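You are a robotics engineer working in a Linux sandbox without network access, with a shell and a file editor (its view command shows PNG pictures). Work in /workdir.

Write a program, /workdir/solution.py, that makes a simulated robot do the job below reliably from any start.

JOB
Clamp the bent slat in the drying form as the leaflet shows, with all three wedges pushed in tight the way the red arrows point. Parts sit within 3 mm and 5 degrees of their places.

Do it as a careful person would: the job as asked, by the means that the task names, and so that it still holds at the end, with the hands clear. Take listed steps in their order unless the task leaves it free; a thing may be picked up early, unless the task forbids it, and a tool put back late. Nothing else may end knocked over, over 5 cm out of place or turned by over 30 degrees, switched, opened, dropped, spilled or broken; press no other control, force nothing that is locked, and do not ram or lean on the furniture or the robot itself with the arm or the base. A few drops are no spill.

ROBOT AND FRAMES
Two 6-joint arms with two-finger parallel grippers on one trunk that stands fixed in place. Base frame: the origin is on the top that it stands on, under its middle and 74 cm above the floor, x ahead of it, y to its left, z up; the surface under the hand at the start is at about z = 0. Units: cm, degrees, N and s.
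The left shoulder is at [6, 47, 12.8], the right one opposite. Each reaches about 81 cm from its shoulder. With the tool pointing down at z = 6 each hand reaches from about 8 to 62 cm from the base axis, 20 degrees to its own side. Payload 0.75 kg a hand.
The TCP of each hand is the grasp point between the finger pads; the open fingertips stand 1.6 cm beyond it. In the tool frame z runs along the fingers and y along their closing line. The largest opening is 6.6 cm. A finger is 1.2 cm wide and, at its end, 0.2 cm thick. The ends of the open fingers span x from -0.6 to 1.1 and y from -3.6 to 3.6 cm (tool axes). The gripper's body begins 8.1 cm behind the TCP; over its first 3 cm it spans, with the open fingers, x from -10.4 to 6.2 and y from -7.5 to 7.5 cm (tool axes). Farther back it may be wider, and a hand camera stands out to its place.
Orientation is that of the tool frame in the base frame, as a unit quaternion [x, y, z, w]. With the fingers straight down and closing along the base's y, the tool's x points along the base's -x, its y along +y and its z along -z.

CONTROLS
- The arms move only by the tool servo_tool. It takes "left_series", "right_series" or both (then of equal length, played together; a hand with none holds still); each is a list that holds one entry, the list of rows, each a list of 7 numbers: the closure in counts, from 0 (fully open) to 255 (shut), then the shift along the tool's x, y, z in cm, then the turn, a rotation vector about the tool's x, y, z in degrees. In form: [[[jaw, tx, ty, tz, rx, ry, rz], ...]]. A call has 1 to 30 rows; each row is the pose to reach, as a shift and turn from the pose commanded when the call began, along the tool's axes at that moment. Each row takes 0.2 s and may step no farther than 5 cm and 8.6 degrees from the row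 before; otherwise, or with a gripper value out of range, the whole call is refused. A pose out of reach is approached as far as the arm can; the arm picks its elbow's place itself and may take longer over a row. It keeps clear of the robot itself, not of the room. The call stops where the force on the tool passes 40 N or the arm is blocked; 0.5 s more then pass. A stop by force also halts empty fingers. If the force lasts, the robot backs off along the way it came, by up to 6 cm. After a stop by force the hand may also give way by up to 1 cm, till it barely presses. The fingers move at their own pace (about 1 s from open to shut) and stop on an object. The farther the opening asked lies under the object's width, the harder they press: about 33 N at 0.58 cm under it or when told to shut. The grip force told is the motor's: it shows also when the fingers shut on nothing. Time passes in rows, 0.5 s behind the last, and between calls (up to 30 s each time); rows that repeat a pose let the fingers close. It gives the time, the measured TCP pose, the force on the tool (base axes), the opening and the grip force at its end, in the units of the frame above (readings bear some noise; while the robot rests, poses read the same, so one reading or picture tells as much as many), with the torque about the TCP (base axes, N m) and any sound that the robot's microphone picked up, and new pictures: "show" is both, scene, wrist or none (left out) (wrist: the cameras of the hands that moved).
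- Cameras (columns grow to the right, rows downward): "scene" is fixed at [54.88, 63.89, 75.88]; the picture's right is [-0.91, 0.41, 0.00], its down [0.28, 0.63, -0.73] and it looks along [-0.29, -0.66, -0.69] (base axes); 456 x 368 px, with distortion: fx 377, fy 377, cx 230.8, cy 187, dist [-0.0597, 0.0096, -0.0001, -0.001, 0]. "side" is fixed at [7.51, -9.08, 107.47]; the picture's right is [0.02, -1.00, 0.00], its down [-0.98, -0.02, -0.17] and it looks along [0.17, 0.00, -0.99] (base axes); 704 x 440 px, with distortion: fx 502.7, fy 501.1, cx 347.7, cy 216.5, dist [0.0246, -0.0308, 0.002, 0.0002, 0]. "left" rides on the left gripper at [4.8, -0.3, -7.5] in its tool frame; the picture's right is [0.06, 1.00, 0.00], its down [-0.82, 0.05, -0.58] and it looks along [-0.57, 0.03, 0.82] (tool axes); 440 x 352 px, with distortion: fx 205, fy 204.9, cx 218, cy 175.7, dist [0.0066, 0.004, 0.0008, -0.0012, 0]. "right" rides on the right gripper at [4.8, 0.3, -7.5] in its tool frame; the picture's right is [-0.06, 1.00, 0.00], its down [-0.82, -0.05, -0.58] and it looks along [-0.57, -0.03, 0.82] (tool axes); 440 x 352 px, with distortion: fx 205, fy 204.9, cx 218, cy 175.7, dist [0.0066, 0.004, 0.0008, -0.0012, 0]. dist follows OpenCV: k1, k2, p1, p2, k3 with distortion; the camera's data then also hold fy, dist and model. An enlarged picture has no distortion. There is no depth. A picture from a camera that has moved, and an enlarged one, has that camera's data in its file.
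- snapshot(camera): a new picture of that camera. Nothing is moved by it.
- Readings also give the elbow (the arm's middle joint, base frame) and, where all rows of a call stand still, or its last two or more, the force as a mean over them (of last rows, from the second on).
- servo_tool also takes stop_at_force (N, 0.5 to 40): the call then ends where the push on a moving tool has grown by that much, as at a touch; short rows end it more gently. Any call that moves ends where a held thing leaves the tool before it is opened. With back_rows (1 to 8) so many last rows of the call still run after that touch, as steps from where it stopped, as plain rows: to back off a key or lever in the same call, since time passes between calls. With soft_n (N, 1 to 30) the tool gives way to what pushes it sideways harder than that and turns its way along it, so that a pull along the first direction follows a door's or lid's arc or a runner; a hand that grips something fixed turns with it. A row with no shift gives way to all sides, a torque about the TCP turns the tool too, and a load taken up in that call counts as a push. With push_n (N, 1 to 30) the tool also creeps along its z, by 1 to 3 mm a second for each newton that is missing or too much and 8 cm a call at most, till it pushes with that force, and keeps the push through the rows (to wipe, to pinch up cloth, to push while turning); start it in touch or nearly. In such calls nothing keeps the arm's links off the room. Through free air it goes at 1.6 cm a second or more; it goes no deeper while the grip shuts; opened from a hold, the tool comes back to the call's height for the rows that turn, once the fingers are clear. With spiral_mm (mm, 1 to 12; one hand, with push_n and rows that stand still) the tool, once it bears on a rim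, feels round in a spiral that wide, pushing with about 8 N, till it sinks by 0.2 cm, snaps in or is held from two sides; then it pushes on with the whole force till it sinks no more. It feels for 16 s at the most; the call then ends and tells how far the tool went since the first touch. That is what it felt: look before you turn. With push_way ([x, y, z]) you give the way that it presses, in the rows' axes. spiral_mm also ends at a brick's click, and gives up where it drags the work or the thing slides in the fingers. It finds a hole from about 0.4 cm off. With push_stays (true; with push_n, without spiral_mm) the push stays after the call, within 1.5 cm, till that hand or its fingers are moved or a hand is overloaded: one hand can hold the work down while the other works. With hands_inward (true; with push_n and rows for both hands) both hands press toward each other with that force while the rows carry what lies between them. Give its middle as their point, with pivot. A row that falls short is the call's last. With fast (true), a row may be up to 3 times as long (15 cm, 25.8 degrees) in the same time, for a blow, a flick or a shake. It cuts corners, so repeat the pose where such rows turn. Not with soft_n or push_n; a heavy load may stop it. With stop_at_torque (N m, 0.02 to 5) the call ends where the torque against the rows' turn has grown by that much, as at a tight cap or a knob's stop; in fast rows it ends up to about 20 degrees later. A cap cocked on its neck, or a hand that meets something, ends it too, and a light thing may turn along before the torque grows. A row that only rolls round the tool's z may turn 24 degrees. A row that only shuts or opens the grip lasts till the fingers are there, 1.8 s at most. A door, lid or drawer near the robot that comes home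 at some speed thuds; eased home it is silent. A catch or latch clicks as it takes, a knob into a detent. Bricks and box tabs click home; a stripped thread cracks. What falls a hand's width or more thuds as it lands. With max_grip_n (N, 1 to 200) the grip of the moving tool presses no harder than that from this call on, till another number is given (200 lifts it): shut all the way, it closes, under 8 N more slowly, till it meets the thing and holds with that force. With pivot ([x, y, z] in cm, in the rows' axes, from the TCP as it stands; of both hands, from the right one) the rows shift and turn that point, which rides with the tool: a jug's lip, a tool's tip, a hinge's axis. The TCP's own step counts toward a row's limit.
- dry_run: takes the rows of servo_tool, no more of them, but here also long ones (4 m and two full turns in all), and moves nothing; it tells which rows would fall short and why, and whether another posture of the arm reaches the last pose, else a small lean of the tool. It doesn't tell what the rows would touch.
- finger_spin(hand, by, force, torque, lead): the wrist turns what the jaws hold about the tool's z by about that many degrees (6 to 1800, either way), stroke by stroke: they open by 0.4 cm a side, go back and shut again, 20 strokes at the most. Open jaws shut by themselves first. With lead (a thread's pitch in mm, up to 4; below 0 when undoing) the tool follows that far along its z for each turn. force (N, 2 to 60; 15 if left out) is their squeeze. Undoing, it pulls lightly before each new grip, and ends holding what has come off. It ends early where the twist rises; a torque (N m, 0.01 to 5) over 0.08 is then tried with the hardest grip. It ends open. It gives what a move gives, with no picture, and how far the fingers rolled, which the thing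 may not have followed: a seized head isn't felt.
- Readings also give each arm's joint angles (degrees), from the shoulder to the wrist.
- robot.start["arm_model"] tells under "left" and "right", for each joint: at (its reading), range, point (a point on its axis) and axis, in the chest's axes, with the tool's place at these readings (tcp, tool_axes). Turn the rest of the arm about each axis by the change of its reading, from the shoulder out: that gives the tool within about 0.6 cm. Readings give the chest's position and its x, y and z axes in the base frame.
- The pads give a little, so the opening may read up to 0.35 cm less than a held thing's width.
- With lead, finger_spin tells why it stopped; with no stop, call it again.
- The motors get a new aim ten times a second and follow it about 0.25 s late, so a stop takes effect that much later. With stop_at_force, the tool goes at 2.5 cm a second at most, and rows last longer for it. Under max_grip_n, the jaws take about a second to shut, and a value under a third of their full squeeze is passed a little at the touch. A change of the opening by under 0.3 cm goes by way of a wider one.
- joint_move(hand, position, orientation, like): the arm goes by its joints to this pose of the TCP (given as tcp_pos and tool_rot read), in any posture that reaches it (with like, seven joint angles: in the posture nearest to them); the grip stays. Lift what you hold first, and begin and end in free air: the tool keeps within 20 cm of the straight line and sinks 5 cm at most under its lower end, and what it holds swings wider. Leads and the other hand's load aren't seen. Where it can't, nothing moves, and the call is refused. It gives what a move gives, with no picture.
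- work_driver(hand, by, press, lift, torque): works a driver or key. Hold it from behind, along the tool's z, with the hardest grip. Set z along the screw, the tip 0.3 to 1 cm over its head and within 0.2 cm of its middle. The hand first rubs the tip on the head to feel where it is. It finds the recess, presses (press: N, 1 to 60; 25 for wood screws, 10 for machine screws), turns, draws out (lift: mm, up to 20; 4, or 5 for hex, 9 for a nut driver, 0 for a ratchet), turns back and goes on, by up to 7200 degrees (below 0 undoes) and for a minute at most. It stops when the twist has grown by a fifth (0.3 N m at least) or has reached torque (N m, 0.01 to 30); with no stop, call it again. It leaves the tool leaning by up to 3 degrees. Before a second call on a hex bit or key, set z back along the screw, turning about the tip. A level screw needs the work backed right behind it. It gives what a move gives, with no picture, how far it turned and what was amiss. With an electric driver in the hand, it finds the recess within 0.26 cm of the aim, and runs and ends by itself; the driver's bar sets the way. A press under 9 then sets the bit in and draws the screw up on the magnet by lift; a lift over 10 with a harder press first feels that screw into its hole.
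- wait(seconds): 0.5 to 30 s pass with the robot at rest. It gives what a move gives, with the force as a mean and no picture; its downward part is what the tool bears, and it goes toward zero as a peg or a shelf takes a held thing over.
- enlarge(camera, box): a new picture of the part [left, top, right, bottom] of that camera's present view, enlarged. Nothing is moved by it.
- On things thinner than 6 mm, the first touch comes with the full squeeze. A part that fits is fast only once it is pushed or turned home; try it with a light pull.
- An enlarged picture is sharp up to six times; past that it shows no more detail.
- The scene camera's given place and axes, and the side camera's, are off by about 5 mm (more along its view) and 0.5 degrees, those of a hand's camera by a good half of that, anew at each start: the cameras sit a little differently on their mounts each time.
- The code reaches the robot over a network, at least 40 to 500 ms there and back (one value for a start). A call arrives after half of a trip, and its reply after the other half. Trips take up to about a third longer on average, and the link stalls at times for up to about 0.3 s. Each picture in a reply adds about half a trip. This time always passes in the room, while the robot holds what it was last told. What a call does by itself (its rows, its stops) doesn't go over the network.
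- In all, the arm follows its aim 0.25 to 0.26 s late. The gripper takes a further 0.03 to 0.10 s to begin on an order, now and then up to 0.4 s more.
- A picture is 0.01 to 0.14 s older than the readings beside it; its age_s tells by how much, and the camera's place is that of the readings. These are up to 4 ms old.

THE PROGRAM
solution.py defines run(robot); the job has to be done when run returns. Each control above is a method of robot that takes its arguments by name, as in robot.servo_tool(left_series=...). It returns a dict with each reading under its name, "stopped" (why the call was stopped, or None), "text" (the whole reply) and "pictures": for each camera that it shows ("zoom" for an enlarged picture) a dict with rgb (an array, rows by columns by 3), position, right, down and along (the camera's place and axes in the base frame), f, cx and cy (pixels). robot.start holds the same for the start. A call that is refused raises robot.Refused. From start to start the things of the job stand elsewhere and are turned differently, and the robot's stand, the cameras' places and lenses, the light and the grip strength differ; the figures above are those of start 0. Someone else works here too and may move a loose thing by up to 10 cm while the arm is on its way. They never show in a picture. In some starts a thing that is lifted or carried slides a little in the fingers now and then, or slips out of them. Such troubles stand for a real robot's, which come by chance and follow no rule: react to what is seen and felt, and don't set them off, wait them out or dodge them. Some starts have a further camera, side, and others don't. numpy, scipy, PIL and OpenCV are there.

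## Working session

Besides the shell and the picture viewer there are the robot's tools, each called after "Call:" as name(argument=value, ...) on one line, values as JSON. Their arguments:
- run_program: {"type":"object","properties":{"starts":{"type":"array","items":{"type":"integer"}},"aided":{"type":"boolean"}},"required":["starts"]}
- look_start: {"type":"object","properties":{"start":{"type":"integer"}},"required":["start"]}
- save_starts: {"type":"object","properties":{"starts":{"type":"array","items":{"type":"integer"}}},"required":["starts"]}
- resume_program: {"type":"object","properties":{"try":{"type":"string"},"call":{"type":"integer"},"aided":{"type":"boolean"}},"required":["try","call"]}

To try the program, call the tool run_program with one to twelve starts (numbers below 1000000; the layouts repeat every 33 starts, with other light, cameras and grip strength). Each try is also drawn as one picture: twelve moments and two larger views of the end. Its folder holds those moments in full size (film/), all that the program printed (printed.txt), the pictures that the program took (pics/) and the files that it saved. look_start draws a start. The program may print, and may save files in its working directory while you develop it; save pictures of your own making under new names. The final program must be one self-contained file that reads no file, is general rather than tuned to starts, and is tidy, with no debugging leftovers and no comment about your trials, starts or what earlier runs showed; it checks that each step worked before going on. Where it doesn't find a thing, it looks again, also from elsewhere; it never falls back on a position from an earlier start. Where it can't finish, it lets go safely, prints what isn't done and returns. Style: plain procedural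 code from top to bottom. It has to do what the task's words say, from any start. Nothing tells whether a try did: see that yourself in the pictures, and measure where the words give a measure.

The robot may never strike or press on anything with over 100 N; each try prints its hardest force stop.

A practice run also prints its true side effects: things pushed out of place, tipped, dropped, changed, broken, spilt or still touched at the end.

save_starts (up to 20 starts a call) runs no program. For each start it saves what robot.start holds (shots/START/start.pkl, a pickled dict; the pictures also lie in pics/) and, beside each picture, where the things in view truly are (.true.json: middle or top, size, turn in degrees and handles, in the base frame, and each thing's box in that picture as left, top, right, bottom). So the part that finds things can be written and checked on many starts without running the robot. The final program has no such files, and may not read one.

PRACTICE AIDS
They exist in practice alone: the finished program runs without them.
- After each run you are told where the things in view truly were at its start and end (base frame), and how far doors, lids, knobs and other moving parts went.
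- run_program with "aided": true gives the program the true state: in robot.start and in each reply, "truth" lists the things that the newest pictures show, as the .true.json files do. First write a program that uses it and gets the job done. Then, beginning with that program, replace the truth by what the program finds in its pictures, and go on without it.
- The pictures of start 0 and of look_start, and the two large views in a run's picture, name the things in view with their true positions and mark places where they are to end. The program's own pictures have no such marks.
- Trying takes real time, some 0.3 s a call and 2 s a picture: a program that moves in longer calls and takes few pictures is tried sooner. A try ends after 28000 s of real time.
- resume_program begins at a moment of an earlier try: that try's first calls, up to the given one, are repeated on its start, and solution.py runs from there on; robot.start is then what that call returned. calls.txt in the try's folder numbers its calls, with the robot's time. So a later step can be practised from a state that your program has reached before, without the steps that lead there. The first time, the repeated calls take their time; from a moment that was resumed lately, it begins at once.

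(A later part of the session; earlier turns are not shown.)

```bash
cd /workdir && cat src/30_views.py
```

```text
# ---------------------------------------------------------------- pictures
# A view holds a picture's features (log brightness, red over green, green over blue) and where it was taken.
# Its drift is how far the arm, by its readings, takes the form to be from where the calibration has it.

def project(view, points):
    """Pixels of points given in the camera's frame."""
    return points[..., :2] / np.maximum(points[..., 2:], 0.3) * view["focal"] + view["centre"]


def sample(image, pixels, border=cv2.BORDER_CONSTANT):
    grid = pixels.astype(np.float32).reshape(-1, pixels.shape[-2], 2)
    parts = [cv2.remap(image, grid[k:k + 30000], None, cv2.INTER_LINEAR, borderMode=border) for k in range(0, len(grid), 30000)]
    return np.concatenate(parts).reshape(pixels.shape[:-1] + image.shape[2:])


def camera_pose(view, calibration=None):
    calibration = WORLD["calibration"] if calibration is None else calibration
    camera = view["camera"] @ twist(calibration[MOUNT[view["hand"]]])
    return inv(view["drift"]) @ correction(view["hand"], view["joints"], calibration) @ camera


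def tool_in_camera(view, calibration):
    return inv(view["camera"] @ twist(calibration[MOUNT[view["hand"]]])) @ view["tool"]


def finger_mask(view):
    """Where the hand's own fingers hide the scene."""
    mask = np.zeros(view["features"].shape[:2], np.uint8)
    half, seen_from = view["opening"] / 2, tool_in_camera(view, WORLD["calibration"])
    tip = [[x, half + y, FINGERTIP[2]] for x in (-0.12, 0.86) for y in (0, 0.15)]
    knee = [[-1.9, half + 0.45, -3.4], [-2.8, half + 2.3, -3.4], [1.9, half + 0.45, -3.4], [1.9, half + 2.3, -3.4]]
    root = [[x, half + y, z] for x, z in ((-2.8, -7.5), (2.3, -3.2), (2.3, -5.6)) for y in (0.45, 2.6)]
    for side, corners in itertools.product((1, -1), (tip + knee, knee + root)):
        pixels = project(view, apply(seen_from, np.array(corners) * [1, side, 1]))
        cv2.fillConvexPoly(mask, cv2.convexHull(np.int32(pixels)), 255)
    size = 2 * int(view["focal"][0] * 0.012 + 2) + 1
    return cv2.dilate(mask, np.ones((size, size), np.uint8))


def make_view(hand, picture, reply):
    rgb, focal = picture["rgb"], np.array([picture["f"], picture.get("fy", picture["f"])])
    matrix = np.array([[focal[0], 0, picture["cx"]], [0, focal[1], picture["cy"]], [0, 0, 1]])
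    maps = cv2.initUndistortRectifyMap(matrix, np.array(picture.get("dist", np.zeros(5)), float), None, matrix,
                                       rgb.shape[1::-1], cv2.CV_32FC1)
    rgb = cv2.remap(rgb.astype(np.float32), *maps, cv2.INTER_LINEAR, borderMode=cv2.BORDER_REPLICATE)
    log = np.log(cv2.GaussianBlur(rgb, (0, 0), 0.7) + 6)
    axes = Rotation.from_matrix(np.c_[picture["right"], picture["down"], picture["along"]]).as_matrix()
    view = {"hand": hand, "focal": focal, "centre": matrix[:2, 2], "camera": pose(axes, picture["position"]),
            "tool": read_pose(hand, reply), "joints": inverse(hand, read_pose(hand, reply)),
            "opening": reply[hand + "_grip_width"], "drift": np.eye(4),
            "features": np.dstack([log.mean(2), log[..., 0] - log[..., 1], log[..., 1] - log[..., 2]])}
    view["mask"] = finger_mask(view)
    return view


def look(hand):
    return make_view(hand, WORLD["robot"].snapshot(camera=hand)["pictures"][hand], WORLD["reply"])


def look_closely(view, points):
    """An enlarged view around points of the base frame, or None where they are out of the picture."""
    size = np.array(view["mask"].shape[::-1])
    pixels = np.clip(project(view, apply(inv(camera_pose(view)), points)), 0, size - 1)
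    half = size / 2 * np.clip((np.ptp(pixels, axis=0) / size).max() * 1.5, 0.2, 1)
    if np.ptp(pixels, axis=0).min() < 2 or half[0] > 0.42 * size[0]:
        return None
    middle = np.clip((pixels.min(0) + pixels.max(0)) / 2, half, size - half)
    box = [int(value) for value in np.r_[middle - half, middle + half]]
    picture = WORLD["robot"].enlarge(camera=view["hand"], box=box)["pictures"]["zoom"]
    return {**make_view(view["hand"], picture, WORLD["reply"]), "drift": view["drift"]}


# ---------------------------------------------------------------- fitting a shape's edges

def visible_edges(view, placed, edges, kind, others):
    """Those edges of a shape at a pose in the camera's frame that the view should show."""
    eye = inv(placed)[:3, 3]
    towards = unit(eye - edges[:, :3])
    first, second = (towards * edges[:, 6:9]).sum(1), (towards * edges[:, 9:]).sum(1)
    sharp = (edges[:, 6:9] * edges[:, 9:]).sum(1) < 0.5
    edges = edges[np.where(sharp, np.maximum(first, second) > 0.1, first * second < 0)]
    points = apply(placed, edges[:, :3])
    pixels = project(view, points)
    keep = (points[:, 2] > 2) & ((pixels > 4) & (pixels < np.array(view["mask"].shape[::-1]) - 5)).all(1)
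    if kind and keep.any():
        keep &= sample(view["mask"], pixels) == 0
        scene = [{"kind": other["kind"], "pose": inv(camera_pose(view)) @ other["pose"]} for other in others]
        for thing in [{"kind": kind, "pose": placed}] + scene:
            keep &= first_hit(thing, np.zeros(3), points) > 1 - 0.3 / norm(points, axis=1)
    return edges[keep]


def match_edges(view, placed, edges, reach):
    """Seeks across each edge, up to reach pixels, for the nearest strong step in the picture."""
    points = apply(placed, edges[:, :3])
    pixels = project(view, points)
    along = unit(project(view, apply(placed, edges[:, :3] + 0.05 * edges[:, 3:6])) - pixels)
    across = along[:, ::-1] * [1, -1]
    offsets = np.arange(-reach - 2.5, reach + 2.6, 0.5)
    line = pixels[:, None] + across[:, None] * offsets[:, None]
    profile = sum(sample(view["features"], line + along[:, None] * k, cv2.BORDER_REPLICATE) for k in (-1.5, 0, 1.5)) / 3
    step = norm(gaussian_filter1d(profile, 1.6, axis=1, order=1) * [2, 4, 4], axis=2)[:, 4:-4]
    offsets = offsets[4:-4]
    peak = (step[:, 1:-1] >= step[:, :-2]) & (step[:, 1:-1] > step[:, 2:])
    merit = peak * np.minimum(step[:, 1:-1], 0.12) * np.exp(-(offsets[1:-1] / reach) ** 2)
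    rows, best = np.arange(len(edges)), merit.argmax(1)
    before, at, after = step[rows, best], step[rows, best + 1], step[rows, best + 2]
    found = offsets[best + 1] + 0.25 * np.clip((before - after) / np.minimum(before - 2 * at + after, -1e-9), -1, 1)
    return {"points": edges[:, :3], "across": across, "at": (pixels * across).sum(1) + found,
            "trust": np.clip(at * peak[rows, best] / 0.06, 0, 1),
            "noise": np.hypot(0.45, 0.035 * view["focal"][0] / points[:, 2])}


def fit_edges(views, kind, edges, place, prior, covariance, reach, others=(), guess=None):
    """Fits numbers to the edges in the views; place(numbers, view) is the shape's pose in that camera's frame.

    The search narrows from reach (cm). Gives the numbers, their covariance, the share of the visible edges that
    were found where the fit puts them, and the number of those.
    """
    numbers, information = np.array(prior if guess is None else guess, float), inv(covariance)
    for narrowing in (1, 0.7, 0.45, 0.3, 0.15, 0, 0):
        matches = []
        for view in views:
            placed = place(numbers, view)
            shown = visible_edges(view, placed, edges, kind, others)
            if len(shown):
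                scale = view["focal"][0] / np.median(apply(placed, shown[:, :3])[:, 2])
                pixels = 2.0 + scale * max(0.08, reach * narrowing)
                matches.append((view, match_edges(view, placed, shown, round(pixels)), pixels))
        if not matches:
            return np.array(prior, float), covariance, 0.0, 0

        def misses(trial):
            return np.concatenate([(project(view, apply(place(trial, view), match["points"])) * match["across"]).sum(1)
                                   - match["at"] for view, match, _ in matches])

        trust, noise = (np.concatenate([match[key] for _, match, _ in matches]) for key in ("trust", "noise"))
        soft = np.concatenate([np.full(len(match["at"]), 0.25 * pixels) for _, match, pixels in matches])
        miss = misses(numbers)
        slope = np.array([misses(numbers + nudge) - miss for nudge in 1e-3 * np.eye(len(numbers))]).T * 1e3
        change = np.zeros(len(numbers))
        for _ in range(6):
            weight = trust / (1 + ((miss + slope @ change) / soft) ** 2) / noise ** 2 / 4
            total = slope.T @ (slope * weight[:, None]) + information
            change = -np.linalg.solve(total, slope.T @ (weight * miss) + information @ (numbers - prior))
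        numbers = numbers + change
    good = (abs(miss + slope @ change) < 1.8 * noise) & (trust > 0.3)
    return numbers, inv(total), good.mean(), int(good.sum())


# ---------------------------------------------------------------- calibration on the fingers and the form

def recalibrate(view, kind, edges, place, slack, reach, others=(), guess=None):
    """Fits the calibration, and six numbers for what it doesn't explain in this one view."""
    count = len(WORLD["calibration"])
    covariance = np.diag(np.r_[np.zeros(count), slack] ** 2)
    covariance[:count, :count] = WORLD["covariance"]
    numbers, covariance, share, found = fit_edges(
        [view], kind, edges, lambda trial, _: twist(trial[count:]) @ place(trial[:count]),
        np.r_[WORLD["calibration"], np.zeros(6)], covariance, reach, others, None if guess is None else np.r_[guess, np.zeros(6)])
    return numbers[:count], covariance[:count, :count], share, found


def calibrate_on_fingers(view):
    """The fingertips show how the camera truly sits on its hand."""
    edges = []
    for side in (1, -1):
        near, far = (np.array([x, side * (view["opening"] / 2 - 0.01), 1.526]) for x in (0.86, -0.115))
        for start, way in ((near, far - near), (far, 3 * np.array([-0.357, side * 0.098, -1])),
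                           (near + [0, side * 0.15, 0], 2.5 * np.array([0.204, side * 0.425, -1]))):
            edges += [[*(start + way * share), *unit(way), 0, 0, -1, 0, 0, 1] for share in np.linspace(0.1, 0.9, 11)]
    numbers, covariance, share, _ = recalibrate(view, None, np.array(edges), lambda trial: tool_in_camera(view, trial),
                                                [0.05, 0.05, 0.06, 0.01, 0.01, 0.01], 0.5)
    if share > 0.7:
        WORLD["calibration"], WORLD["covariance"] = numbers, covariance
        view["mask"] = finger_mask(view)
    return share > 0.7


def form_guesses(view, around, spread, turn):
    """Poses of the form that put red specks at its arrows and dark ones at its holes, the likeliest first."""
    size = np.ones((int(view["focal"][0] / 10) | 1,) * 2, np.uint8)
    red = cv2.morphologyEx(view["features"][..., 1] - view["features"][..., 2], cv2.MORPH_TOPHAT, size) / 0.5
    dark = cv2.morphologyEx(view["features"][..., 0], cv2.MORPH_BLACKHAT, size) / 0.7
    red, dark = (cv2.GaussianBlur(cv2.dilate(np.minimum(speck, 1) * (view["mask"] == 0), np.ones((5, 5))), (0, 0), 2)
                 for speck in (red, dark))
    arrows = [apply(station_frame(angle, 36.66, BOARD_TOP), [-3.1, 0, 0]) for angle in STATIONS]
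    marks = np.r_[arrows, np.c_[HOLES, np.full(3, BOARD_TOP)]]
    steps = np.arange(-spread, spread + 0.1, 0.4)
    shifts = np.array([[x, y, 0] for x in steps for y in steps]) + around[:3]
    rated, to_camera = [], inv(camera_pose(view))
    for yaw in around[3] + np.arange(-turn, turn + 0.1, 2.0):
        pixels = project(view, apply(to_camera, shifts[:, None] + marks @ rot_z(yaw).T))
        merit = sample(red, pixels[:, :3]).sum(1) + 0.6 * sample(dark, pixels[:, 3:]).sum(1)
        rated += [(merit[k], np.r_[shifts[k], yaw]) for k in np.argsort(-merit)[:40]]
    guesses = []
    for _, guess in sorted(rated, key=lambda entry: -entry[0]):
        if len(guesses) < 4 and all(norm((guess - other) * [1, 1, 1, 0.2]) > 2 for other in guesses):
            guesses.append(guess)
    return guesses


def calibrate_on_form(view, search=False):
    """Lets the form in a view improve the calibration; tells whether it was recognised."""
    guesses = [None]
    if search:
        around, spread, turn = (WORLD["calibration"][:4], 6, 10) if WORLD["form_found"] else ([30, -5, 0, 0], 24, 50)
        guesses = [np.r_[guess, WORLD["calibration"][4:]] for guess in form_guesses(view, np.array(around), spread, turn)]
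    others = WORLD["things"]
    fits = [recalibrate(view, "form", SHAPES["form"]["edges"], lambda trial: inv(camera_pose(view, trial)) @ form_pose(trial),
                        [0.04, 0.04, 0.04, 0.1, 0.1, 0.1], 1.5 if search else 0.35, others, guess) for guess in guesses]
    numbers, covariance, share, found = max(fits, key=lambda fit: fit[2] * fit[3] ** 0.5)
    recognised = share > 0.66 and found > (110 if search else 40)
    if recognised:
        WORLD.update(calibration=numbers, covariance=covariance, form_found=True)
    return recognised


def look_from(hand, tool):
    """A view from a pose, or None where the arm can't go there."""
    if joint_margin(hand, tool) < 0 or clearance(hand, tool, FULL_OPENING) < 2:
        return None
    try:
        travel(hand, tool)
    except Trouble as trouble:
        print("a look is taken from another place than meant:", trouble)
    return look(hand)


def calibrate(hand):
    """Finds the form with this hand's camera and looks at it from several sides; gives the views."""
    side = np.sign(SHOULDER[hand][1])
    views, fingers_seen, good = [], False, 0
    for x, y in ((24, 10), (18, 12), (30, 16), (24, 2), (14, 18)):
        view = look_from(hand, pose(pointing_down(0), (x, side * y - 4, 28)))
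        if view:
            views.append(view)
            fingers_seen = fingers_seen or calibrate_on_fingers(view)
            if calibrate_on_form(view, search=True):
                break
    else:
        raise Trouble(f"the {hand} camera doesn't find the form")
    for x, y, z, yaw, tilt in ((-5, 6, 20, 75, 0), (-6, 3, 17, -35, 0), (-12, 8, 18, 20, -15), (-6, 14, 23, 90, -20),
                               (-7, 10, 22, 0, -5), (-8, 13, 19, 45, -25)):
        view = good < 3 and look_from(hand, form_pose() @ pose(pointing_down(-side * yaw, tilt), (x, side * y, z)))
        if view:
            views.append(view)
            fingers_seen = fingers_seen or calibrate_on_fingers(view)
            good += calibrate_on_form(view) or calibrate_on_form(view, search=True)
    if good < 2:
        raise Trouble(f"the {hand} arm can't be calibrated on the form")
    return views
```

```bash
cd /workdir && cat src/40_finding.py
```

```text
# ---------------------------------------------------------------- finding the parts
# Each material's looks against the table: share, then mean and spread of brightness, saturation and redness.

COLOURS = {
    "table": [(0.88, 0.01, 0, 0, 0.12, 0.04, 0.02), (0.07, -0.25, -0.25, -0.01, 0.7, 0.13, 0.03),
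              (0.05, -0.5, 0.05, 0, 0.4, 0.07, 0.03)],
    "form": [(0.6, 0.28, -0.09, -0.06, 0.19, 0.04, 0.02), (0.25, 0.51, -0.1, -0.11, 0.24, 0.09, 0.03),
             (0.15, -0.52, 0.19, -0.06, 0.5, 0.19, 0.13)],
    "wedge": [(0.37, -0.3, 0.57, 0.23, 0.35, 0.13, 0.045), (0.35, 0.23, 0.33, 0.21, 0.15, 0.09, 0.035),
              (0.13, 0.3, 0.05, 0.1, 0.3, 0.14, 0.04), (0.15, -1.35, 0.82, 0.22, 0.45, 0.17, 0.06)],
    "dog": [(0.5, -0.58, 0.49, 0.05, 0.25, 0.1, 0.035), (0.25, -0.25, 0.2, 0.08, 0.25, 0.13, 0.035),
            (0.25, -1.17, 0.55, 0.04, 0.38, 0.14, 0.05)],
    "slat": [(0.38, -0.85, 0.93, -0.28, 0.26, 0.1, 0.05), (0.38, 0.24, 0.3, -0.22, 0.15, 0.17, 0.06),
             (0.24, -0.47, 0.67, -0.2, 0.28, 0.12, 0.07)],
    "block": [(0.52, 0.49, -0.23, -0.07, 0.14, 0.1, 0.05), (0.18, -0.64, 0.36, -0.14, 0.2, 0.09, 0.03),
              (0.17, -0.28, 0.15, -0.11, 0.18, 0.08, 0.025), (0.13, 0.15, -0.07, -0.07, 0.17, 0.07, 0.03)],
    "stand": [(0.6, 0.55, 0.06, -0.15, 0.16, 0.09, 0.04), (0.34, -0.07, 0.2, -0.15, 0.25, 0.09, 0.05),
              (0.06, -0.84, 0.61, -0.25, 0.25, 0.15, 0.1)],
}
BANDS = ("slat", "block")
NEEDED = {"stand": 1, "slat": 1, "block": 1, "wedge": 3, "dog": 3}

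# The ways in which a part can rest: its axes, how usual that is, and by how many degrees its tilt is open.
RESTS = {
    "stand": [(np.eye(3), 1, 0.3)],
    "slat": [(np.eye(3), 1, 0.3), (rot_y(90), 0.8, 0.6), (rot_y(-90), 0.8, 0.6)],
    "block": [(np.eye(3), 1, 0.3), (rot_y(90), 0.8, 0.6), (rot_y(-90), 0.8, 0.6)],
    "wedge": [(np.eye(3), 1, 0.3), (rot_y(-5.7) @ rot_x(90), 0.85, 1), (rot_y(-90), 0.8, 1)],
    "dog": [(np.eye(3), 1, 0.3), (rot_y(90), 1, 1.5), (rot_y(180), 0.85, 0.3), (rot_y(35), 0.88, 8),
            (rot_y(62), 0.88, 8), (rot_y(118), 0.8, 8)],
}
ANCHORS = {
    "stand": [[x, 0, 0] for x in (-6, -3, 0, 3, 6)],
    "slat": np.c_[arc(30.6, 30.6, 24, 12), np.zeros(13)],
    "block": np.c_[arc(32.2, 32.2, 24, 12), np.zeros(13)],
    "wedge": [[x, 0, 0] for x in (-2, -0.7, 0.7, 2)],
    "dog": [[0, 0, z] for z in (-2.4, -0.8, 0.8, 2.4)],
}


def pixel_rays(view, step):
    """The camera's place, and rays of unit depth through the middles of squares of pixels."""
    rows, columns = (np.arange(size // step) * step + (step - 1) / 2 for size in view["mask"].shape)
    flat = (np.dstack(np.meshgrid(columns, rows)) - view["centre"]) / view["focal"]
    camera = camera_pose(view)
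    return camera[:3, 3], np.dstack([flat, np.ones(flat.shape[:2])]) @ camera[:3, :3].T


def depth_map(view, things, step):
    """Depth of the given things for each square of pixels; zero where the fingers hide the scene."""
    eye, rays = pixel_rays(view, step)
    depth = np.min([first_hit(thing, eye, rays.reshape(-1, 3)) for thing in things], axis=0).reshape(rays.shape[:2])
    return np.where(view["mask"][step // 2::step, step // 2::step][:len(depth), :depth.shape[1]] > 0, 0, np.minimum(depth, 500))


def fixtures():
    return [thing for thing in obstacles() if thing["kind"] in ("form", "leaflet")]


def against_table(view):
    """Features less those of the table nearby, which takes out the light's colour and its fall-off."""
    eye, rays = pixel_rays(view, 8)
    spots = eye - rays * eye[2] / np.minimum(rays[..., 2:], -1e-3)
    table = (depth_map(view, fixtures(), 8) == 500) & (abs(spots[..., :2] - [28, 0]) < [32, 58]).all(2)
    coarse = view["features"][4::8, 4::8][:len(rays), :rays.shape[1]]
    samples = WORLD["table_colours"][view["hand"]]
    if table.mean() > 0.15 or not samples:
        samples.append(np.median(coarse[table], axis=0))
    usual = np.median(samples, axis=0)
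    weight = np.float32(table * np.exp(-norm((coarse - usual) / [1.0, 0.09, 0.09], axis=2) ** 2))[..., None]
    sums = cv2.GaussianBlur(np.dstack([coarse * weight, weight]), (0, 0), view["focal"][0] / 50)
    local = np.float32((sums[..., :3] + 0.003 * usual) / (sums[..., 3:] + 0.003))
    return view["features"] - cv2.resize(local, view["mask"].shape[::-1])


def likeness(view):
    """For each kind of part, how much each pixel looks like it (from -1 to 1), and the fixtures' depth."""
    if "likeness" not in view:
        light, red, yellow = np.moveaxis(against_table(view), 2, 0)
        colour = (light, red + yellow, red - yellow)
        density = {name: sum(share / np.prod(numbers[3:]) * np.exp(-0.5 * sum(
            ((channel - mean) / spread) ** 2 for channel, mean, spread in zip(colour, numbers[:3], numbers[3:])))
            for share, *numbers in swatches).astype(np.float32) for name, swatches in COLOURS.items()}
        form, view["depth"] = (cv2.resize(np.float32(depth_map(view, things, 3)), light.shape[::-1], interpolation=cv2.INTER_NEAREST)
                               for things in (fixtures()[:1], fixtures()))
        behind = np.where(form < 500, density["form"], density["table"]) + np.where(view["depth"] < form, 60, 0.5)
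        parts = sum(density[kind] for kind in NEEDED)
        rivals = {kind: behind + 0.15 * (parts - density[kind]) for kind in NEEDED}
        view["likeness"] = {kind: np.float32((density[kind] - rivals[kind]) / (density[kind] + rivals[kind] + 2))
                            for kind in NEEDED}
    return view["likeness"]


def evidence(views, kind, known, around, radius):
    """Per view: the camera, and a picture of likeness and free depth from which the known parts are taken out."""
    layers = []
    for view in views:
        to_camera = inv(camera_pose(view))
        spot = apply(to_camera, around)
        slant = (np.array(view["mask"].shape[::-1]) / 2 + 10) / view["focal"]
        if (abs(spot[:2]) - slant * spot[2] < radius * np.hypot(1, slant)).all():
            layer = np.dstack([likeness(view)[kind], view["depth"]])
            for thing in known:
                blank_out(layer, view, to_camera, thing)
            layers.append((view, to_camera, layer))
    return layers


def blank_out(layer, view, to_camera, thing):
    for outline, bottom, top in SHAPES[thing["kind"]]["solids"]:
        pieces = [outline[[k, k + 1, -k - 2, -k - 1]] for k in range(len(outline) // 2 - 1)]
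        for piece in pieces if thing["kind"] in BANDS else [outline]:
            points = apply(to_camera @ thing["pose"], [[*corner, z] for corner in piece for z in (bottom, top)])
            if points[:, 2].min() > 1:
                hull = cv2.convexHull(np.int32(np.round(project(view, points))))
                cv2.fillConvexPoly(layer, hull, (-0.3, 500))
                cv2.polylines(layer, [hull], True, (-0.3, 500), 3)


def rate_poses(layers, kind, poses, thinning=1):
    """For each pose, the likeness summed over the part's outline in all views, and the area seen."""
    skin = SHAPES[kind]["skin"][::thinning].astype(np.float32)
    merit, area = np.zeros(len(poses)), np.zeros(len(poses))
    for view, to_camera, layer in layers:
        placed = np.float32(to_camera @ poses)
        axes = placed[:, :3, :3].transpose(0, 2, 1)
        points = skin[:, :3] @ axes + placed[:, None, :3, 3]
        facing = np.maximum(-np.einsum("nmk,nmk->nm", skin[:, 3:6] @ axes, points), 0) / norm(points, axis=2)
        found = sample(layer, project(view, points))
        weight = facing * skin[:, 6] * thinning * (found[..., 1] > points[..., 2] - 0.5) * (points[..., 2] > 2)
        merit, area = merit + (weight * found[..., 0]).sum(1), area + weight.sum(1)
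    return merit, area


def support_height(points):
    x, y, _ = np.moveaxis(apply(inv(form_pose()), points), -1, 0)
    former = (np.hypot(x - ARC_CENTRE, y) < 29.7) & (abs(y) < 13.3) & (x < 8)
    return WORLD["calibration"][2] + np.where(former, 6.0, np.where((abs(x) < 8.6) & (abs(y) < 17.6), BOARD_TOP, 0))


def set_down(kind, poses):
    """The poses, lowered or raised till the part rests on the table or the form."""
    edges = SHAPES[kind]["edges"]
    points = edges[::len(edges) // 120 + 1, :3] @ poses[:, :3, :3].transpose(0, 2, 1) + poses[:, None, :3, 3]
    poses = poses.copy()
    poses[:, 2, 3] += (support_height(points) - points[..., 2]).max(1)
    return poses


def likely_spots(layers, around, radius, count):
    """Places over which the views agree best that there is something of the right colour."""
    xs, ys = (np.arange(max(middle - radius, low), min(middle + radius, high), 0.6)
              for middle, low, high in zip(around, (-8, -72), (70, 60)))
    grid = np.dstack([*np.meshgrid(xs, ys), np.zeros((len(ys), len(xs)))])
    grid[..., 2] = support_height(grid)
    merit = []
    for height in (1.2, 2.6, 4.4):
        total, seen = 0, 0.7
        for view, to_camera, layer in layers:
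            points = apply(to_camera, grid + [0, 0, height])
            found = sample(layer, project(view, points))
            visible = (found[..., 1] > points[..., 2]) & (points[..., 2] > 2)
            total, seen = total + visible * found[..., 0], seen + visible
        merit.append(total / seen)
    merit = np.tensordot([1, 0.5, 0.3], np.maximum(np.minimum.accumulate(merit) + 0.3, 0), 1)
    merit = cv2.GaussianBlur(merit, (0, 0), 1.2) - 1.3 * cv2.GaussianBlur(merit, (0, 0), 6)
    spots = []
    while len(spots) < count and merit.max() > 0.05:
        spots.append(grid.reshape(-1, 3)[merit.argmax()])
        merit[norm(grid - spots[-1], axis=2) < 3.5] = 0
    return spots


def along_arc(angle, radius=31.4):
    """Slides a slat or block along its own curve."""
    return shift(radius, 0, 0) @ pose(rot_z(angle)) @ shift(-radius, 0, 0)


def best_rest(layers, kind, spot):
    """The resting pose near a spot that explains the views best."""
    random, results = np.random.default_rng(0), []
    for axes, usual, loose in RESTS[kind]:
        turns = [rot_z(yaw) @ axes for yaw in range(0, 360, 12 if kind in BANDS else 20)]
        poses = set_down(kind, np.array([pose(turn, spot - turn @ anchor) for turn in turns for anchor in ANCHORS[kind]]))
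        merit, _ = rate_poses(layers, kind, poses, 3)
        if results and merit.max() < 0.25 * max(result[0] for result in results):
            continue
        poses = poses[np.argsort(-merit)[:8]]
        for size in (0.9, 0.6, 0.35, 0.2):
            steps = random.normal(size=(56, 5)) * size * ([0.5, 0.5, 3, 0, 6 * (usual == 1)] if kind in BANDS else
                                                          [1, 1, 15, 2 * loose * (loose > 3), 0])
            tried = [shift(x, y, 0) @ pose(rot_z(yaw) @ parent[:3, :3] @ rot_y(tilt), parent[:3, 3]) @ along_arc(slide)
                     for (x, y, yaw, tilt, slide), parent in zip(steps, itertools.cycle(poses))]
            poses = set_down(kind, np.r_[poses, tried])
            merit, area = rate_poses(layers, kind, poses)
            order = np.argsort(-merit)[:5]
            poses = poses[order]
        results.append((merit[order[0]] * usual, area[order[0]], poses[0], loose))
    merit, area, found, loose = max(results, key=lambda result: result[0])
    return {"kind": kind, "pose": found, "loose": loose, "merit": merit, "area": area}


def measure(views, thing, spread, reach):
    """A thing's pose fitted to its edges, and the share of them found; spread is by the base's axes."""
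    start = thing["pose"]

    def moved(numbers):
        return pose(rot_vec(numbers[3:]) @ start[:3, :3], start[:3, 3] + numbers[:3])

    cameras = {id(view): inv(camera_pose(view)) for view in views}
    others = [other for other in obstacles([thing]) if other["kind"] != thing["kind"] or
              norm(other["pose"][:3, 3] - start[:3, 3]) > 2]
    numbers, _, share, found = fit_edges(views, thing["kind"], SHAPES[thing["kind"]]["edges"],
                                         lambda trial, view: cameras[id(view)] @ moved(trial), np.zeros(6),
                                         np.diag(np.square(spread)), reach, others)
    return moved(numbers), share * min(1, found / 20)


def views_showing(views, spot, count):
    """The views that show a spot from nearest, those that have it out of the picture or behind a finger last."""
    def rank(view):
        seen = apply(inv(camera_pose(view)), [spot])
        return norm(seen) + 15 * (sample(255 - view["mask"], project(view, seen))[0] < 255)

    return sorted(views, key=rank)[:count]


def examine(views, kind, spot, known):
    """The part of a kind that best fits the views at a spot, either way round, with a trust from 0 to 1."""
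    size = np.ptp(SHAPES[kind]["edges"][:, :3], axis=0).max()
    layers = evidence(views, kind, known, spot, size)
    thing = best_rest(layers, kind, spot)
    clarity = thing["merit"] / (thing["area"] + 0.4 * size ** 1.5)
    if clarity < 0.1:
        return {**thing, "trust": 0}
    nearest = views_showing([view for view, _, _ in layers], spot, 5)
    starts = [thing["pose"]]
    if kind == "wedge" or kind in ("dog", "slat") and abs(thing["pose"][2, 2]) < 0.2:
        starts.append(pose(rot_z(180) @ thing["pose"][:3, :3], thing["pose"][:3, 3]))
    if kind in BANDS and thing["pose"][2, 2] > 0.9:
        starts += [thing["pose"] @ along_arc(angle) for angle in (-1.6, 1.6)]
    if kind == "dog" and abs(thing["pose"][2, 2]) > 0.99:
        starts.append(thing["pose"] @ pose(rot_y(180)))
    fits = [measure(nearest, {"kind": kind, "pose": start}, [0.4, 0.4, 0.1, thing["loose"], thing["loose"], 5], 0.5)
            for start in starts]
    merits, _ = rate_poses(layers, kind, np.array([fit[0] for fit in fits]))
    found, share = fits[np.argmax([fit[1] + merit / thing["merit"] + 0.04 * fit[0][2, 2] for fit, merit in zip(fits, merits)])]
    return {"kind": kind, "pose": found, "loose": thing["loose"], "trust": clarity ** 0.5 * share}


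def edge_strength(views, grid):
    """For twelve directions, how clearly the views show an edge that runs that way at each point of a level grid."""
    total, seen = 0, 0.5
    for view in views:
        pixels = project(view, apply(inv(camera_pose(view)), grid))
        clear = sample(cv2.erode(255 - view["mask"], np.ones((7, 7), np.uint8), borderValue=0), pixels) == 255
        down, along = np.gradient(sample(view["features"], pixels) * np.float32([1, 2, 2]), axis=(0, 1))
        steps = np.array([norm(down * np.cos(angle) - along * np.sin(angle), axis=2) for angle in np.radians(range(0, 180, 15))])
        total, seen = total + clear * np.clip((steps - 2 * np.roll(steps, 6, 0)) / 0.04, 0, 1), seen + clear
    return np.float32([cv2.GaussianBlur(layer, (0, 0), 0.8) for layer in total / seen])


def block_on_board(views, known):
    """The block standing on the board, whose colour it shares: found by the outline of its top alone."""
    views = views_showing(views, form_pose()[:3, 3], 5)
    cell, xs, ys = 0.2, np.arange(-130, 130), np.arange(-175, 175)
    grid = apply(form_pose(), np.dstack([*np.meshgrid(xs * cell, ys * cell), np.full((len(ys), len(xs)), BOARD_TOP + BLOCK_HEIGHT)]))
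    taken = np.min([distance_to(thing, grid.reshape(-1, 3) - [0, 0, 1.5], 0.1) for thing in fixtures() + known], axis=0) < -0.25
    strength = edge_strength(views, grid) - taken.reshape(grid.shape[:2])
    outline = prism_edges(band_outline(BLOCK_RADII, 1), None, 0, 0.8)
    guesses = []
    for yaw in range(0, 360, 2):
        corners = np.int32(np.round(outline[:, :3] @ rot_z(yaw).T / cell))[:, :2] + 80
        ways = np.int32(np.round((bearing(outline[:, 3:5].T) + yaw) / 15)) % 12
        merit = sum(strength[way, y:y + len(ys) - 160, x:x + len(xs) - 160] for way, (x, y) in zip(ways, corners))
        row, column = np.unravel_index(merit.argmax(), merit.shape)
        guesses.append((merit.max(), pose(rot_z(yaw + WORLD["calibration"][3]), grid[row + 80, column + 80] - [0, 0, BLOCK_HEIGHT / 2])))
    fits = [measure(views, {"kind": "block", "pose": placed}, [0.4, 0.4, 0.1, 0.4, 0.4, 2], 0.5)
            for _, placed in sorted(guesses, key=lambda guess: -guess[0])[:8]]
    found, share = max(fits, key=lambda fit: fit[1])
    return {"kind": "block", "pose": found, "loose": 0.4, "trust": 2.5 * (share - 0.6)}


def search(views, kind, count, around=(30, -5, 0), radius=75, known=()):
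    """Up to count parts of a kind that the views show within a radius, the surest first."""
    known, found = [thing for thing in known if thing["kind"] in NEEDED], []
    if kind == "block" and distance_to(fixtures()[0], np.array([around]), radius)[0] < radius:
        found = [thing for thing in [block_on_board(views, known)] if thing["trust"] > 0.3]
    layers = evidence(views, kind, known, around, radius)
    for spot in likely_spots(layers, around, radius, 2 * count + 4) if layers else ():
        if all(distance_to(thing, spot[None] + [0, 0, 1.2])[0] > 1.5 for thing in found if thing["trust"] > 0.4):
            thing = examine(views, kind, spot, known + [other for other in found if other["trust"] > 0.4])
            twins = [other for other in found if norm(other["pose"][:3, 3] - thing["pose"][:3, 3]) < 2.2]
            if thing["trust"] > max([0.15] + [twin["trust"] for twin in twins]):
                found = [other for other in found if not any(other is twin for twin in twins)] + [thing]
        if sum(thing["trust"] > 0.55 for thing in found) >= count:
            break
    return sorted(found, key=lambda thing: -thing["trust"])[:count]


def find_leaflet(views):
    """The leaflet's easel behind the form: where the sheet's pale rim stands out most."""
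    skin = SHAPES["leaflet"]["skin"]
    inner, outer = skin[skin[:, 6] > 0, :3], skin[skin[:, 6] < 0, :3]
    pale = [np.dstack([cv2.GaussianBlur(view["features"] @ np.float32([1, -1, -1]), (0, 0), 1.5),
                       np.float32(view["mask"] == 0)]) for view in views]
    best = np.array([17, 0, 0])
    for spans, steps in (((12, 20, 15), (1.0, 1.3, 3)), ((1, 2, 3), (0.25, 0.4, 0.75))):
        tried = best + np.array(list(itertools.product(*(np.arange(-span, span + 0.01, step) for span, step in zip(spans, steps)))))
        poses = np.array([form_pose() @ pose(rot_z(yaw) @ rot_x(90), (x, y, 0)) for x, y, yaw in tried])
        merit = np.zeros(len(poses))
        for view, image in zip(views, pale):
            placed = np.float32(inv(camera_pose(view)) @ poses)
            a, b = (sample(image, project(view, np.float32(rim) @ placed[:, :3, :3].transpose(0, 2, 1) + placed[:, None, :3, 3]))
                    for rim in (inner, outer))
            merit += (np.clip(a[..., 0] - b[..., 0], -0.3, 0.6) * (a[..., 1] * b[..., 1] > 0.99)).sum(1)
        best = tried[merit.argmax()]
    return {"kind": "leaflet", "pose": poses[merit.argmax()]}
```

```bash
cd /workdir && cat src/50_planning.py
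```

```text
# ---------------------------------------------------------------- choosing grips and postures
# A grip is the tool's pose in the part's frame, with the part's width between the fingers.

def make_grip(axes, tip, width, cost=0.0):
    return {"pose": pose(axes, np.array(tip) - axes @ FINGERTIP), "width": width, "cost": cost}


def dog_grip(tilt):
    """Grips that have the camera look along the dog cost more, since they show little of it and hide the hole."""
    axes = pointing_down(0, tilt)
    tip = axes[:, 2] * 0.6 + [0, 0, 1.7 if abs(tilt) < 60 else 0.9]
    return make_grip(axes, tip, 2 * DOG_RADIUS, 4 * np.exp(-((tilt - 25) / 22) ** 2))


def top_grips(yaws, tilts, tip, width):
    return [make_grip(pointing_down(yaw, tilt), tip, width) for yaw in yaws for tilt in tilts]


def band_grips(radii, height, crown, depth):
    """Grips across the thickness of a band that stands, and across the height of one that lies."""
    grips = top_grips((90, 270), range(-35, 36, 7), (0, 0, height / 2 - depth), np.ptp(radii))
    for side, yaw, tilt, angle in itertools.product((1, -1), (90, 270), (-18, 0, 18), (0, 7, -7, 14, -14)):
        lower = crown * (angle / ARC_HALF_ANGLE) ** 2
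        grip = make_grip(rot_y(90 * side) @ pointing_down(yaw, tilt), (-side * (np.ptp(radii) / 2 - 0.2), 0, -lower / 2),
                         height - lower + 0.2, abs(angle) / 2)
        grips.append({**grip, "pose": along_arc(angle, np.mean(radii)) @ grip["pose"]})
    return grips


GRIPS = {
    "slat": band_grips(SLAT_RADII, SLAT_HEIGHT, SLAT_CROWN, 3.2),
    "block": band_grips(BLOCK_RADII, BLOCK_HEIGHT, 0, 2.1),
    "wedge": top_grips((0, 180), range(-48, 49, 8), (-1.7, 0, WEDGE_HEIGHT / 2 - 0.95), 2.12)
    + [make_grip(axes, axes[:, 2] * 0.25 - [1.5, 0, 0], WEDGE_HEIGHT)
       for axes in (rot_x(-90) @ pointing_down(yaw, tilt) for yaw in (0, 180) for tilt in range(-48, 49, 16))],
    "dog": [dog_grip(side * tilt) for tilt in (12, 24, 36, 45, 54, 70, 90, 110, 135) for side in (1, -1)] + [dog_grip(0), dog_grip(180)],
}
RAISING_ROLL = {"slat": 61, "block": 52}
SYMMETRIES = {"slat": [np.eye(4)], "block": [np.eye(4)], "wedge": [np.eye(4), pose(rot_x(180))],
              "dog": [pose(rot_z(angle)) for angle in range(0, 360, 15)]}


def above(tool, height, back=0.0):
    return shift(0, 0, height) @ tool @ shift(0, 0, -back)


def clearing_height(kind, placed, tool):
    """How far the tool must rise for its fingertips to clear the part that they grip."""
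    top = apply(placed, SHAPES[kind]["edges"][:, :3])[:, 2].max()
    return min(top - apply(tool, FINGERTIP)[2] + 1.0, 5.5)


def posture_cost(hand, tool):
    """Grows near the joints' limits, at long reach, near the arm's foot or the other arm, and near failed poses."""
    margin = joint_margin(hand, tool)
    foot = norm(apply(tool, HAND_CORE) - SHOULDER[hand] + [0, 0, 9.7], axis=1).min() - 15
    if margin < 2 or foot < -0.3:
        return np.inf
    reach = norm(apply(tool, [0, 0, -HAND_LENGTH]) - SHOULDER[hand])
    crowding = max(0, 28 - norm(tool[:2, 3] - parking_pose(OTHER[hand])[:2, 3]))
    failed = sum(side == hand and norm(untwist(inv(other) @ tool) / [9, 9, 9, 25, 25, 25]) < 1 for side, other in WORLD["shunned"])
    return (0.12 * max(0, 14 - margin) + (max(0, reach - 49) / 6.5) ** 2 + 4 * max(0, 1.6 - foot) ** 2 + 0.5 * crowding
            + 9 * failed)


def room_cost(hand, tool, width, things, handled=()):
    """Grows as the fingers come near other things, or the rest of the arm near anything."""
    balls = arm_balls(hand, tool, width)
    fingers = balls_clearance(balls[balls[:, 3] == 0], things)
    body = balls_clearance(balls[balls[:, 3] > 0], [*things, *handled])
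    return np.inf if fingers < 0.03 or body < 0.7 else 5 * max(0, 0.6 - fingers) + 1.2 * max(0, 2.5 - body)


def stances(kind, placed, things, margins, only=None, rolled=False):
    """For each hand and grip, the best way to hold a part at a pose: cost, tool pose, part's pose and opening."""
    best, part = {}, {"kind": kind, "pose": placed}
    for hand, (number, grip) in itertools.product(SHOULDER, enumerate(GRIPS[kind])):
        options = []
        for twin in (placed @ symmetry for symmetry in SYMMETRIES[kind]) if only is None or (hand, number) in only else ():
            tool = twin @ grip["pose"]
            if rolled or abs(tool[2, 1]) < 0.15 and tool[2, 2] < -0.55:
                cost = posture_cost(hand, tool) + 7 * (1 + tool[2, 2]) + grip["cost"] / 2
                if cost < np.inf:
                    high = above(tool, clearing_height(kind, placed, tool), 4)
                    options.append((cost + 0.5 * posture_cost(hand, high), tool, twin, high))
        for cost, tool, twin, high in sorted(options, key=lambda option: option[0]):
            if cost >= best.get((hand, number), [np.inf])[0]:
                break
            for extra, margin in enumerate(margins):
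                width = min(grip["width"] + margin, FULL_OPENING)
                total = cost + 1.5 * extra + room_cost(hand, tool, width, things, [part])
                if total < best.get((hand, number), [np.inf])[0] and room_cost(hand, high, width, things) < np.inf:
                    best[hand, number] = (total, tool, twin, width)
    return best


def pair_up(picks, puts):
    """The cheapest hand and grip that serve both to pick a part up and to put it down."""
    plans = [{"cost": picks[key][0] + puts[key][0], "hand": key[0], "grip": key[1], "from": picks[key][2],
              "opening": picks[key][3], "to": puts[key][2]} for key in picks if key in puts]
    return min(plans, key=lambda plan: plan["cost"], default={"cost": np.inf})


def free_spots(thing, count):
    """Open places on the table to set a part down on, within easy reach of an arm."""
    size = 16 if thing["kind"] in BANDS else 7
    spots = np.array([[x, y, 3.0] for x in range(12, 50, 3) for y in range(-48, 49, 3)])
    feet = np.min([norm(spots[:, :2] - shoulder[:2], axis=1) for shoulder in SHOULDER.values()], axis=0)
    room = np.min([distance_to(other, spots, 20) for other in obstacles([thing])] + [feet - 11, norm(spots[:, :2], axis=1) - 6], axis=0)
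    merit = np.minimum(room - size, 3) - 0.04 * norm(spots - thing["pose"][:3, 3], axis=1) - 0.1 * abs(feet - 33)
    merit[room < size - 2.5] = -np.inf
    chosen = []
    while len(chosen) < count and merit.max() > -np.inf:
        chosen.append(spots[merit.argmax()])
        merit[norm(spots - chosen[-1], axis=1) < 13] = -np.inf
    return chosen


def interim_poses(thing):
    """Stable poses in which a part may be set down to be gripped anew."""
    kind, upright = thing["kind"], thing["pose"][2, 2] > 0.97
    rests = [np.eye(3)] if upright else {"dog": [rot_y(90)], "wedge": [np.eye(3), rot_y(-90)]}.get(kind, [])
    for spot, axes in itertools.product(free_spots(thing, 4), rests):
        for yaw in range(0, 360, 360 if kind == "dog" and upright else 45):
            yield set_down(kind, pose(rot_z(yaw) @ axes, spot)[None])[0]


def stood_up(kind, placed):
    """The upright pose that a band leaning past its tipping point falls into."""
    return set_down(kind, pose(rot_z(bearing(placed[:3, 1]) - 90), placed[:3, 3])[None])[0]


def plan_raising(thing, picks, things):
    """How to take a band that lies on its side to an open place, rolled so far that it tips upright when let go."""
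    kind, plans = thing["kind"], [{"cost": np.inf}]
    lean = rot_y(-np.sign(thing["pose"][2, 0]) * (90 - RAISING_ROLL[kind]))
    for spot, yaw in itertools.product(free_spots(thing, 5), range(0, 360, 20)):
        leaning = set_down(kind, pose(rot_z(yaw) @ lean, spot)[None])[0]
        room = min(distance_to(other, apply(leaning, SHAPES[kind]["edges"][::6, :3])).min() for other in things)
        if room > 1.5:
            plan = pair_up(picks, stances(kind, above(leaning, 1.5), things, (0,), picks, True))
            plans.append({**plan, "cost": plan["cost"] + max(0, 5 - room), "to": leaning, "final": False})
    return min(plans, key=lambda plan: plan["cost"])


def plan_carry(thing, goal, by_way=True):
    """How to bring a part to its goal; where one grip won't do it well, the plan leads to an interim pose."""
    kind, things = thing["kind"], obstacles([thing])
    picks, puts = stances(kind, thing["pose"], things, (1.6, 0.7)), stances(kind, goal, things, (0.7,))
    if kind in BANDS and abs(thing["pose"][2, 2]) < 0.5 and by_way:
        return plan_raising(thing, picks, things)
    plan = {**pair_up(picks, puts), "final": True}
    if plan["cost"] > 14 and by_way and picks and puts:
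        for interim in interim_poses(thing):
            holds = stances(kind, interim, things, (1.6,), {*picks, *puts})
            first, second = pair_up(picks, holds), pair_up(holds, puts)
            if first["cost"] + second["cost"] + 6 < plan["cost"]:
                plan = {**first, "cost": first["cost"] + second["cost"] + 6, "final": False}
    return plan


def plan_push(thing, spot, direction, length, hands):
    """Hand and tool pose with the shut fingertips leading at a spot, to push along a level direction."""
    things, options = obstacles([thing]), []
    for hand, (yaw, lead), more, lean in itertools.product(hands, ((180, 16), (0, 25), (90, 29), (270, 29)), (0, 8), (0, -15, 15, -30, 30)):
        axes = rot_z(bearing(direction)) @ rot_x(lean) @ rot_y(-lead - more) @ pointing_down(yaw)
        front = {180: [0.86, 0, 0], 0: [-0.12, 0, 0], 90: [0.37, -0.15, 0], 270: [0.37, 0.15, 0]}[yaw]
        tool = pose(axes, spot - axes @ (np.array(front) + [0, 0, FINGERTIP[2]]))
        stroke = [shift(direction * reach) @ tool for reach in (-0.6, length)]
        cost = sum(posture_cost(hand, end) for end in (*stroke, above(stroke[0], 5))) / 2 + 7 * (1 + tool[2, 2])
        options.append((cost + 0.004 * abs(way_state(hand, tool)[3] - way_state(hand, tool_pose(hand))[3])
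                        + 1.5 * (hand != hands[0]), hand, tool, stroke))
    best = (np.inf, None, None)
    for cost, hand, tool, stroke in sorted(options, key=lambda option: option[0]):
        if cost < best[0]:
            cost += max(room_cost(hand, end, 0, things, [thing]) for end in stroke)
            best = min(best, (cost, hand, tool), key=lambda option: option[0])
    if best[0] == np.inf:
        raise Trouble(f"no hand has room to push the {thing['kind']}")
    return best[1:]


def plan_look(points, distance, hands, unlike, skip, facing):
    """Hand and tool pose whose camera shows points from a distance, from another side than the poses unlike.

    With facing, a bearing, it looks that way at a slant.
    """
    options, things, spot = [], obstacles(), (points.min(0) + points.max(0)) / 2
    yaws, tilts = (range(0, 360, 20), (-20, 0, 18)) if facing is None else (facing + np.array([-7, 0, 7]), (-24, -14, -4))
    for hand, yaw, tilt in itertools.product(hands, yaws, tilts):
        axes, view = pointing_down(yaw, tilt), WORLD["first_views"][hand]
        eye = spot - axes @ [-0.31, 0, 0.95] * distance
        tool = pose(axes, eye - axes @ CAMERA)
        cost = posture_cost(hand, tool) + 0.02 * abs(tilt - 8) + 2 * (hand != hands[0])
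        if cost < np.inf:
            pixels = project(view, apply(inv(view["camera"]) @ view["tool"] @ inv(tool), points))
            cost += 10 * np.mean(sample(255 - view["mask"], pixels) < 255)
            cost += 0.004 * abs(way_state(hand, tool)[3] - way_state(hand, tool_pose(hand))[3])
            cost += sum(max(0, 5 - norm(untwist(inv(other) @ tool)[3:]) / 20) for other in unlike)
            options.append((cost, hand, tool, eye))
    best = (np.inf, None, None)
    for cost, hand, tool, eye in sorted(options, key=lambda option: option[0]):
        if cost < best[0] and balls_clearance(arm_balls(hand, tool, FULL_OPENING), things) > 2.5:
            hits = np.min([first_hit(thing, eye, points - eye) for thing in obstacles(skip)], axis=0)
            best = min(best, (cost + 6 * np.mean(hits < 1 - 0.6 / distance), hand, tool), key=lambda option: option[0])
    if best[0] == np.inf:
        raise Trouble("no camera can be brought to look there")
    return best[1:]
```

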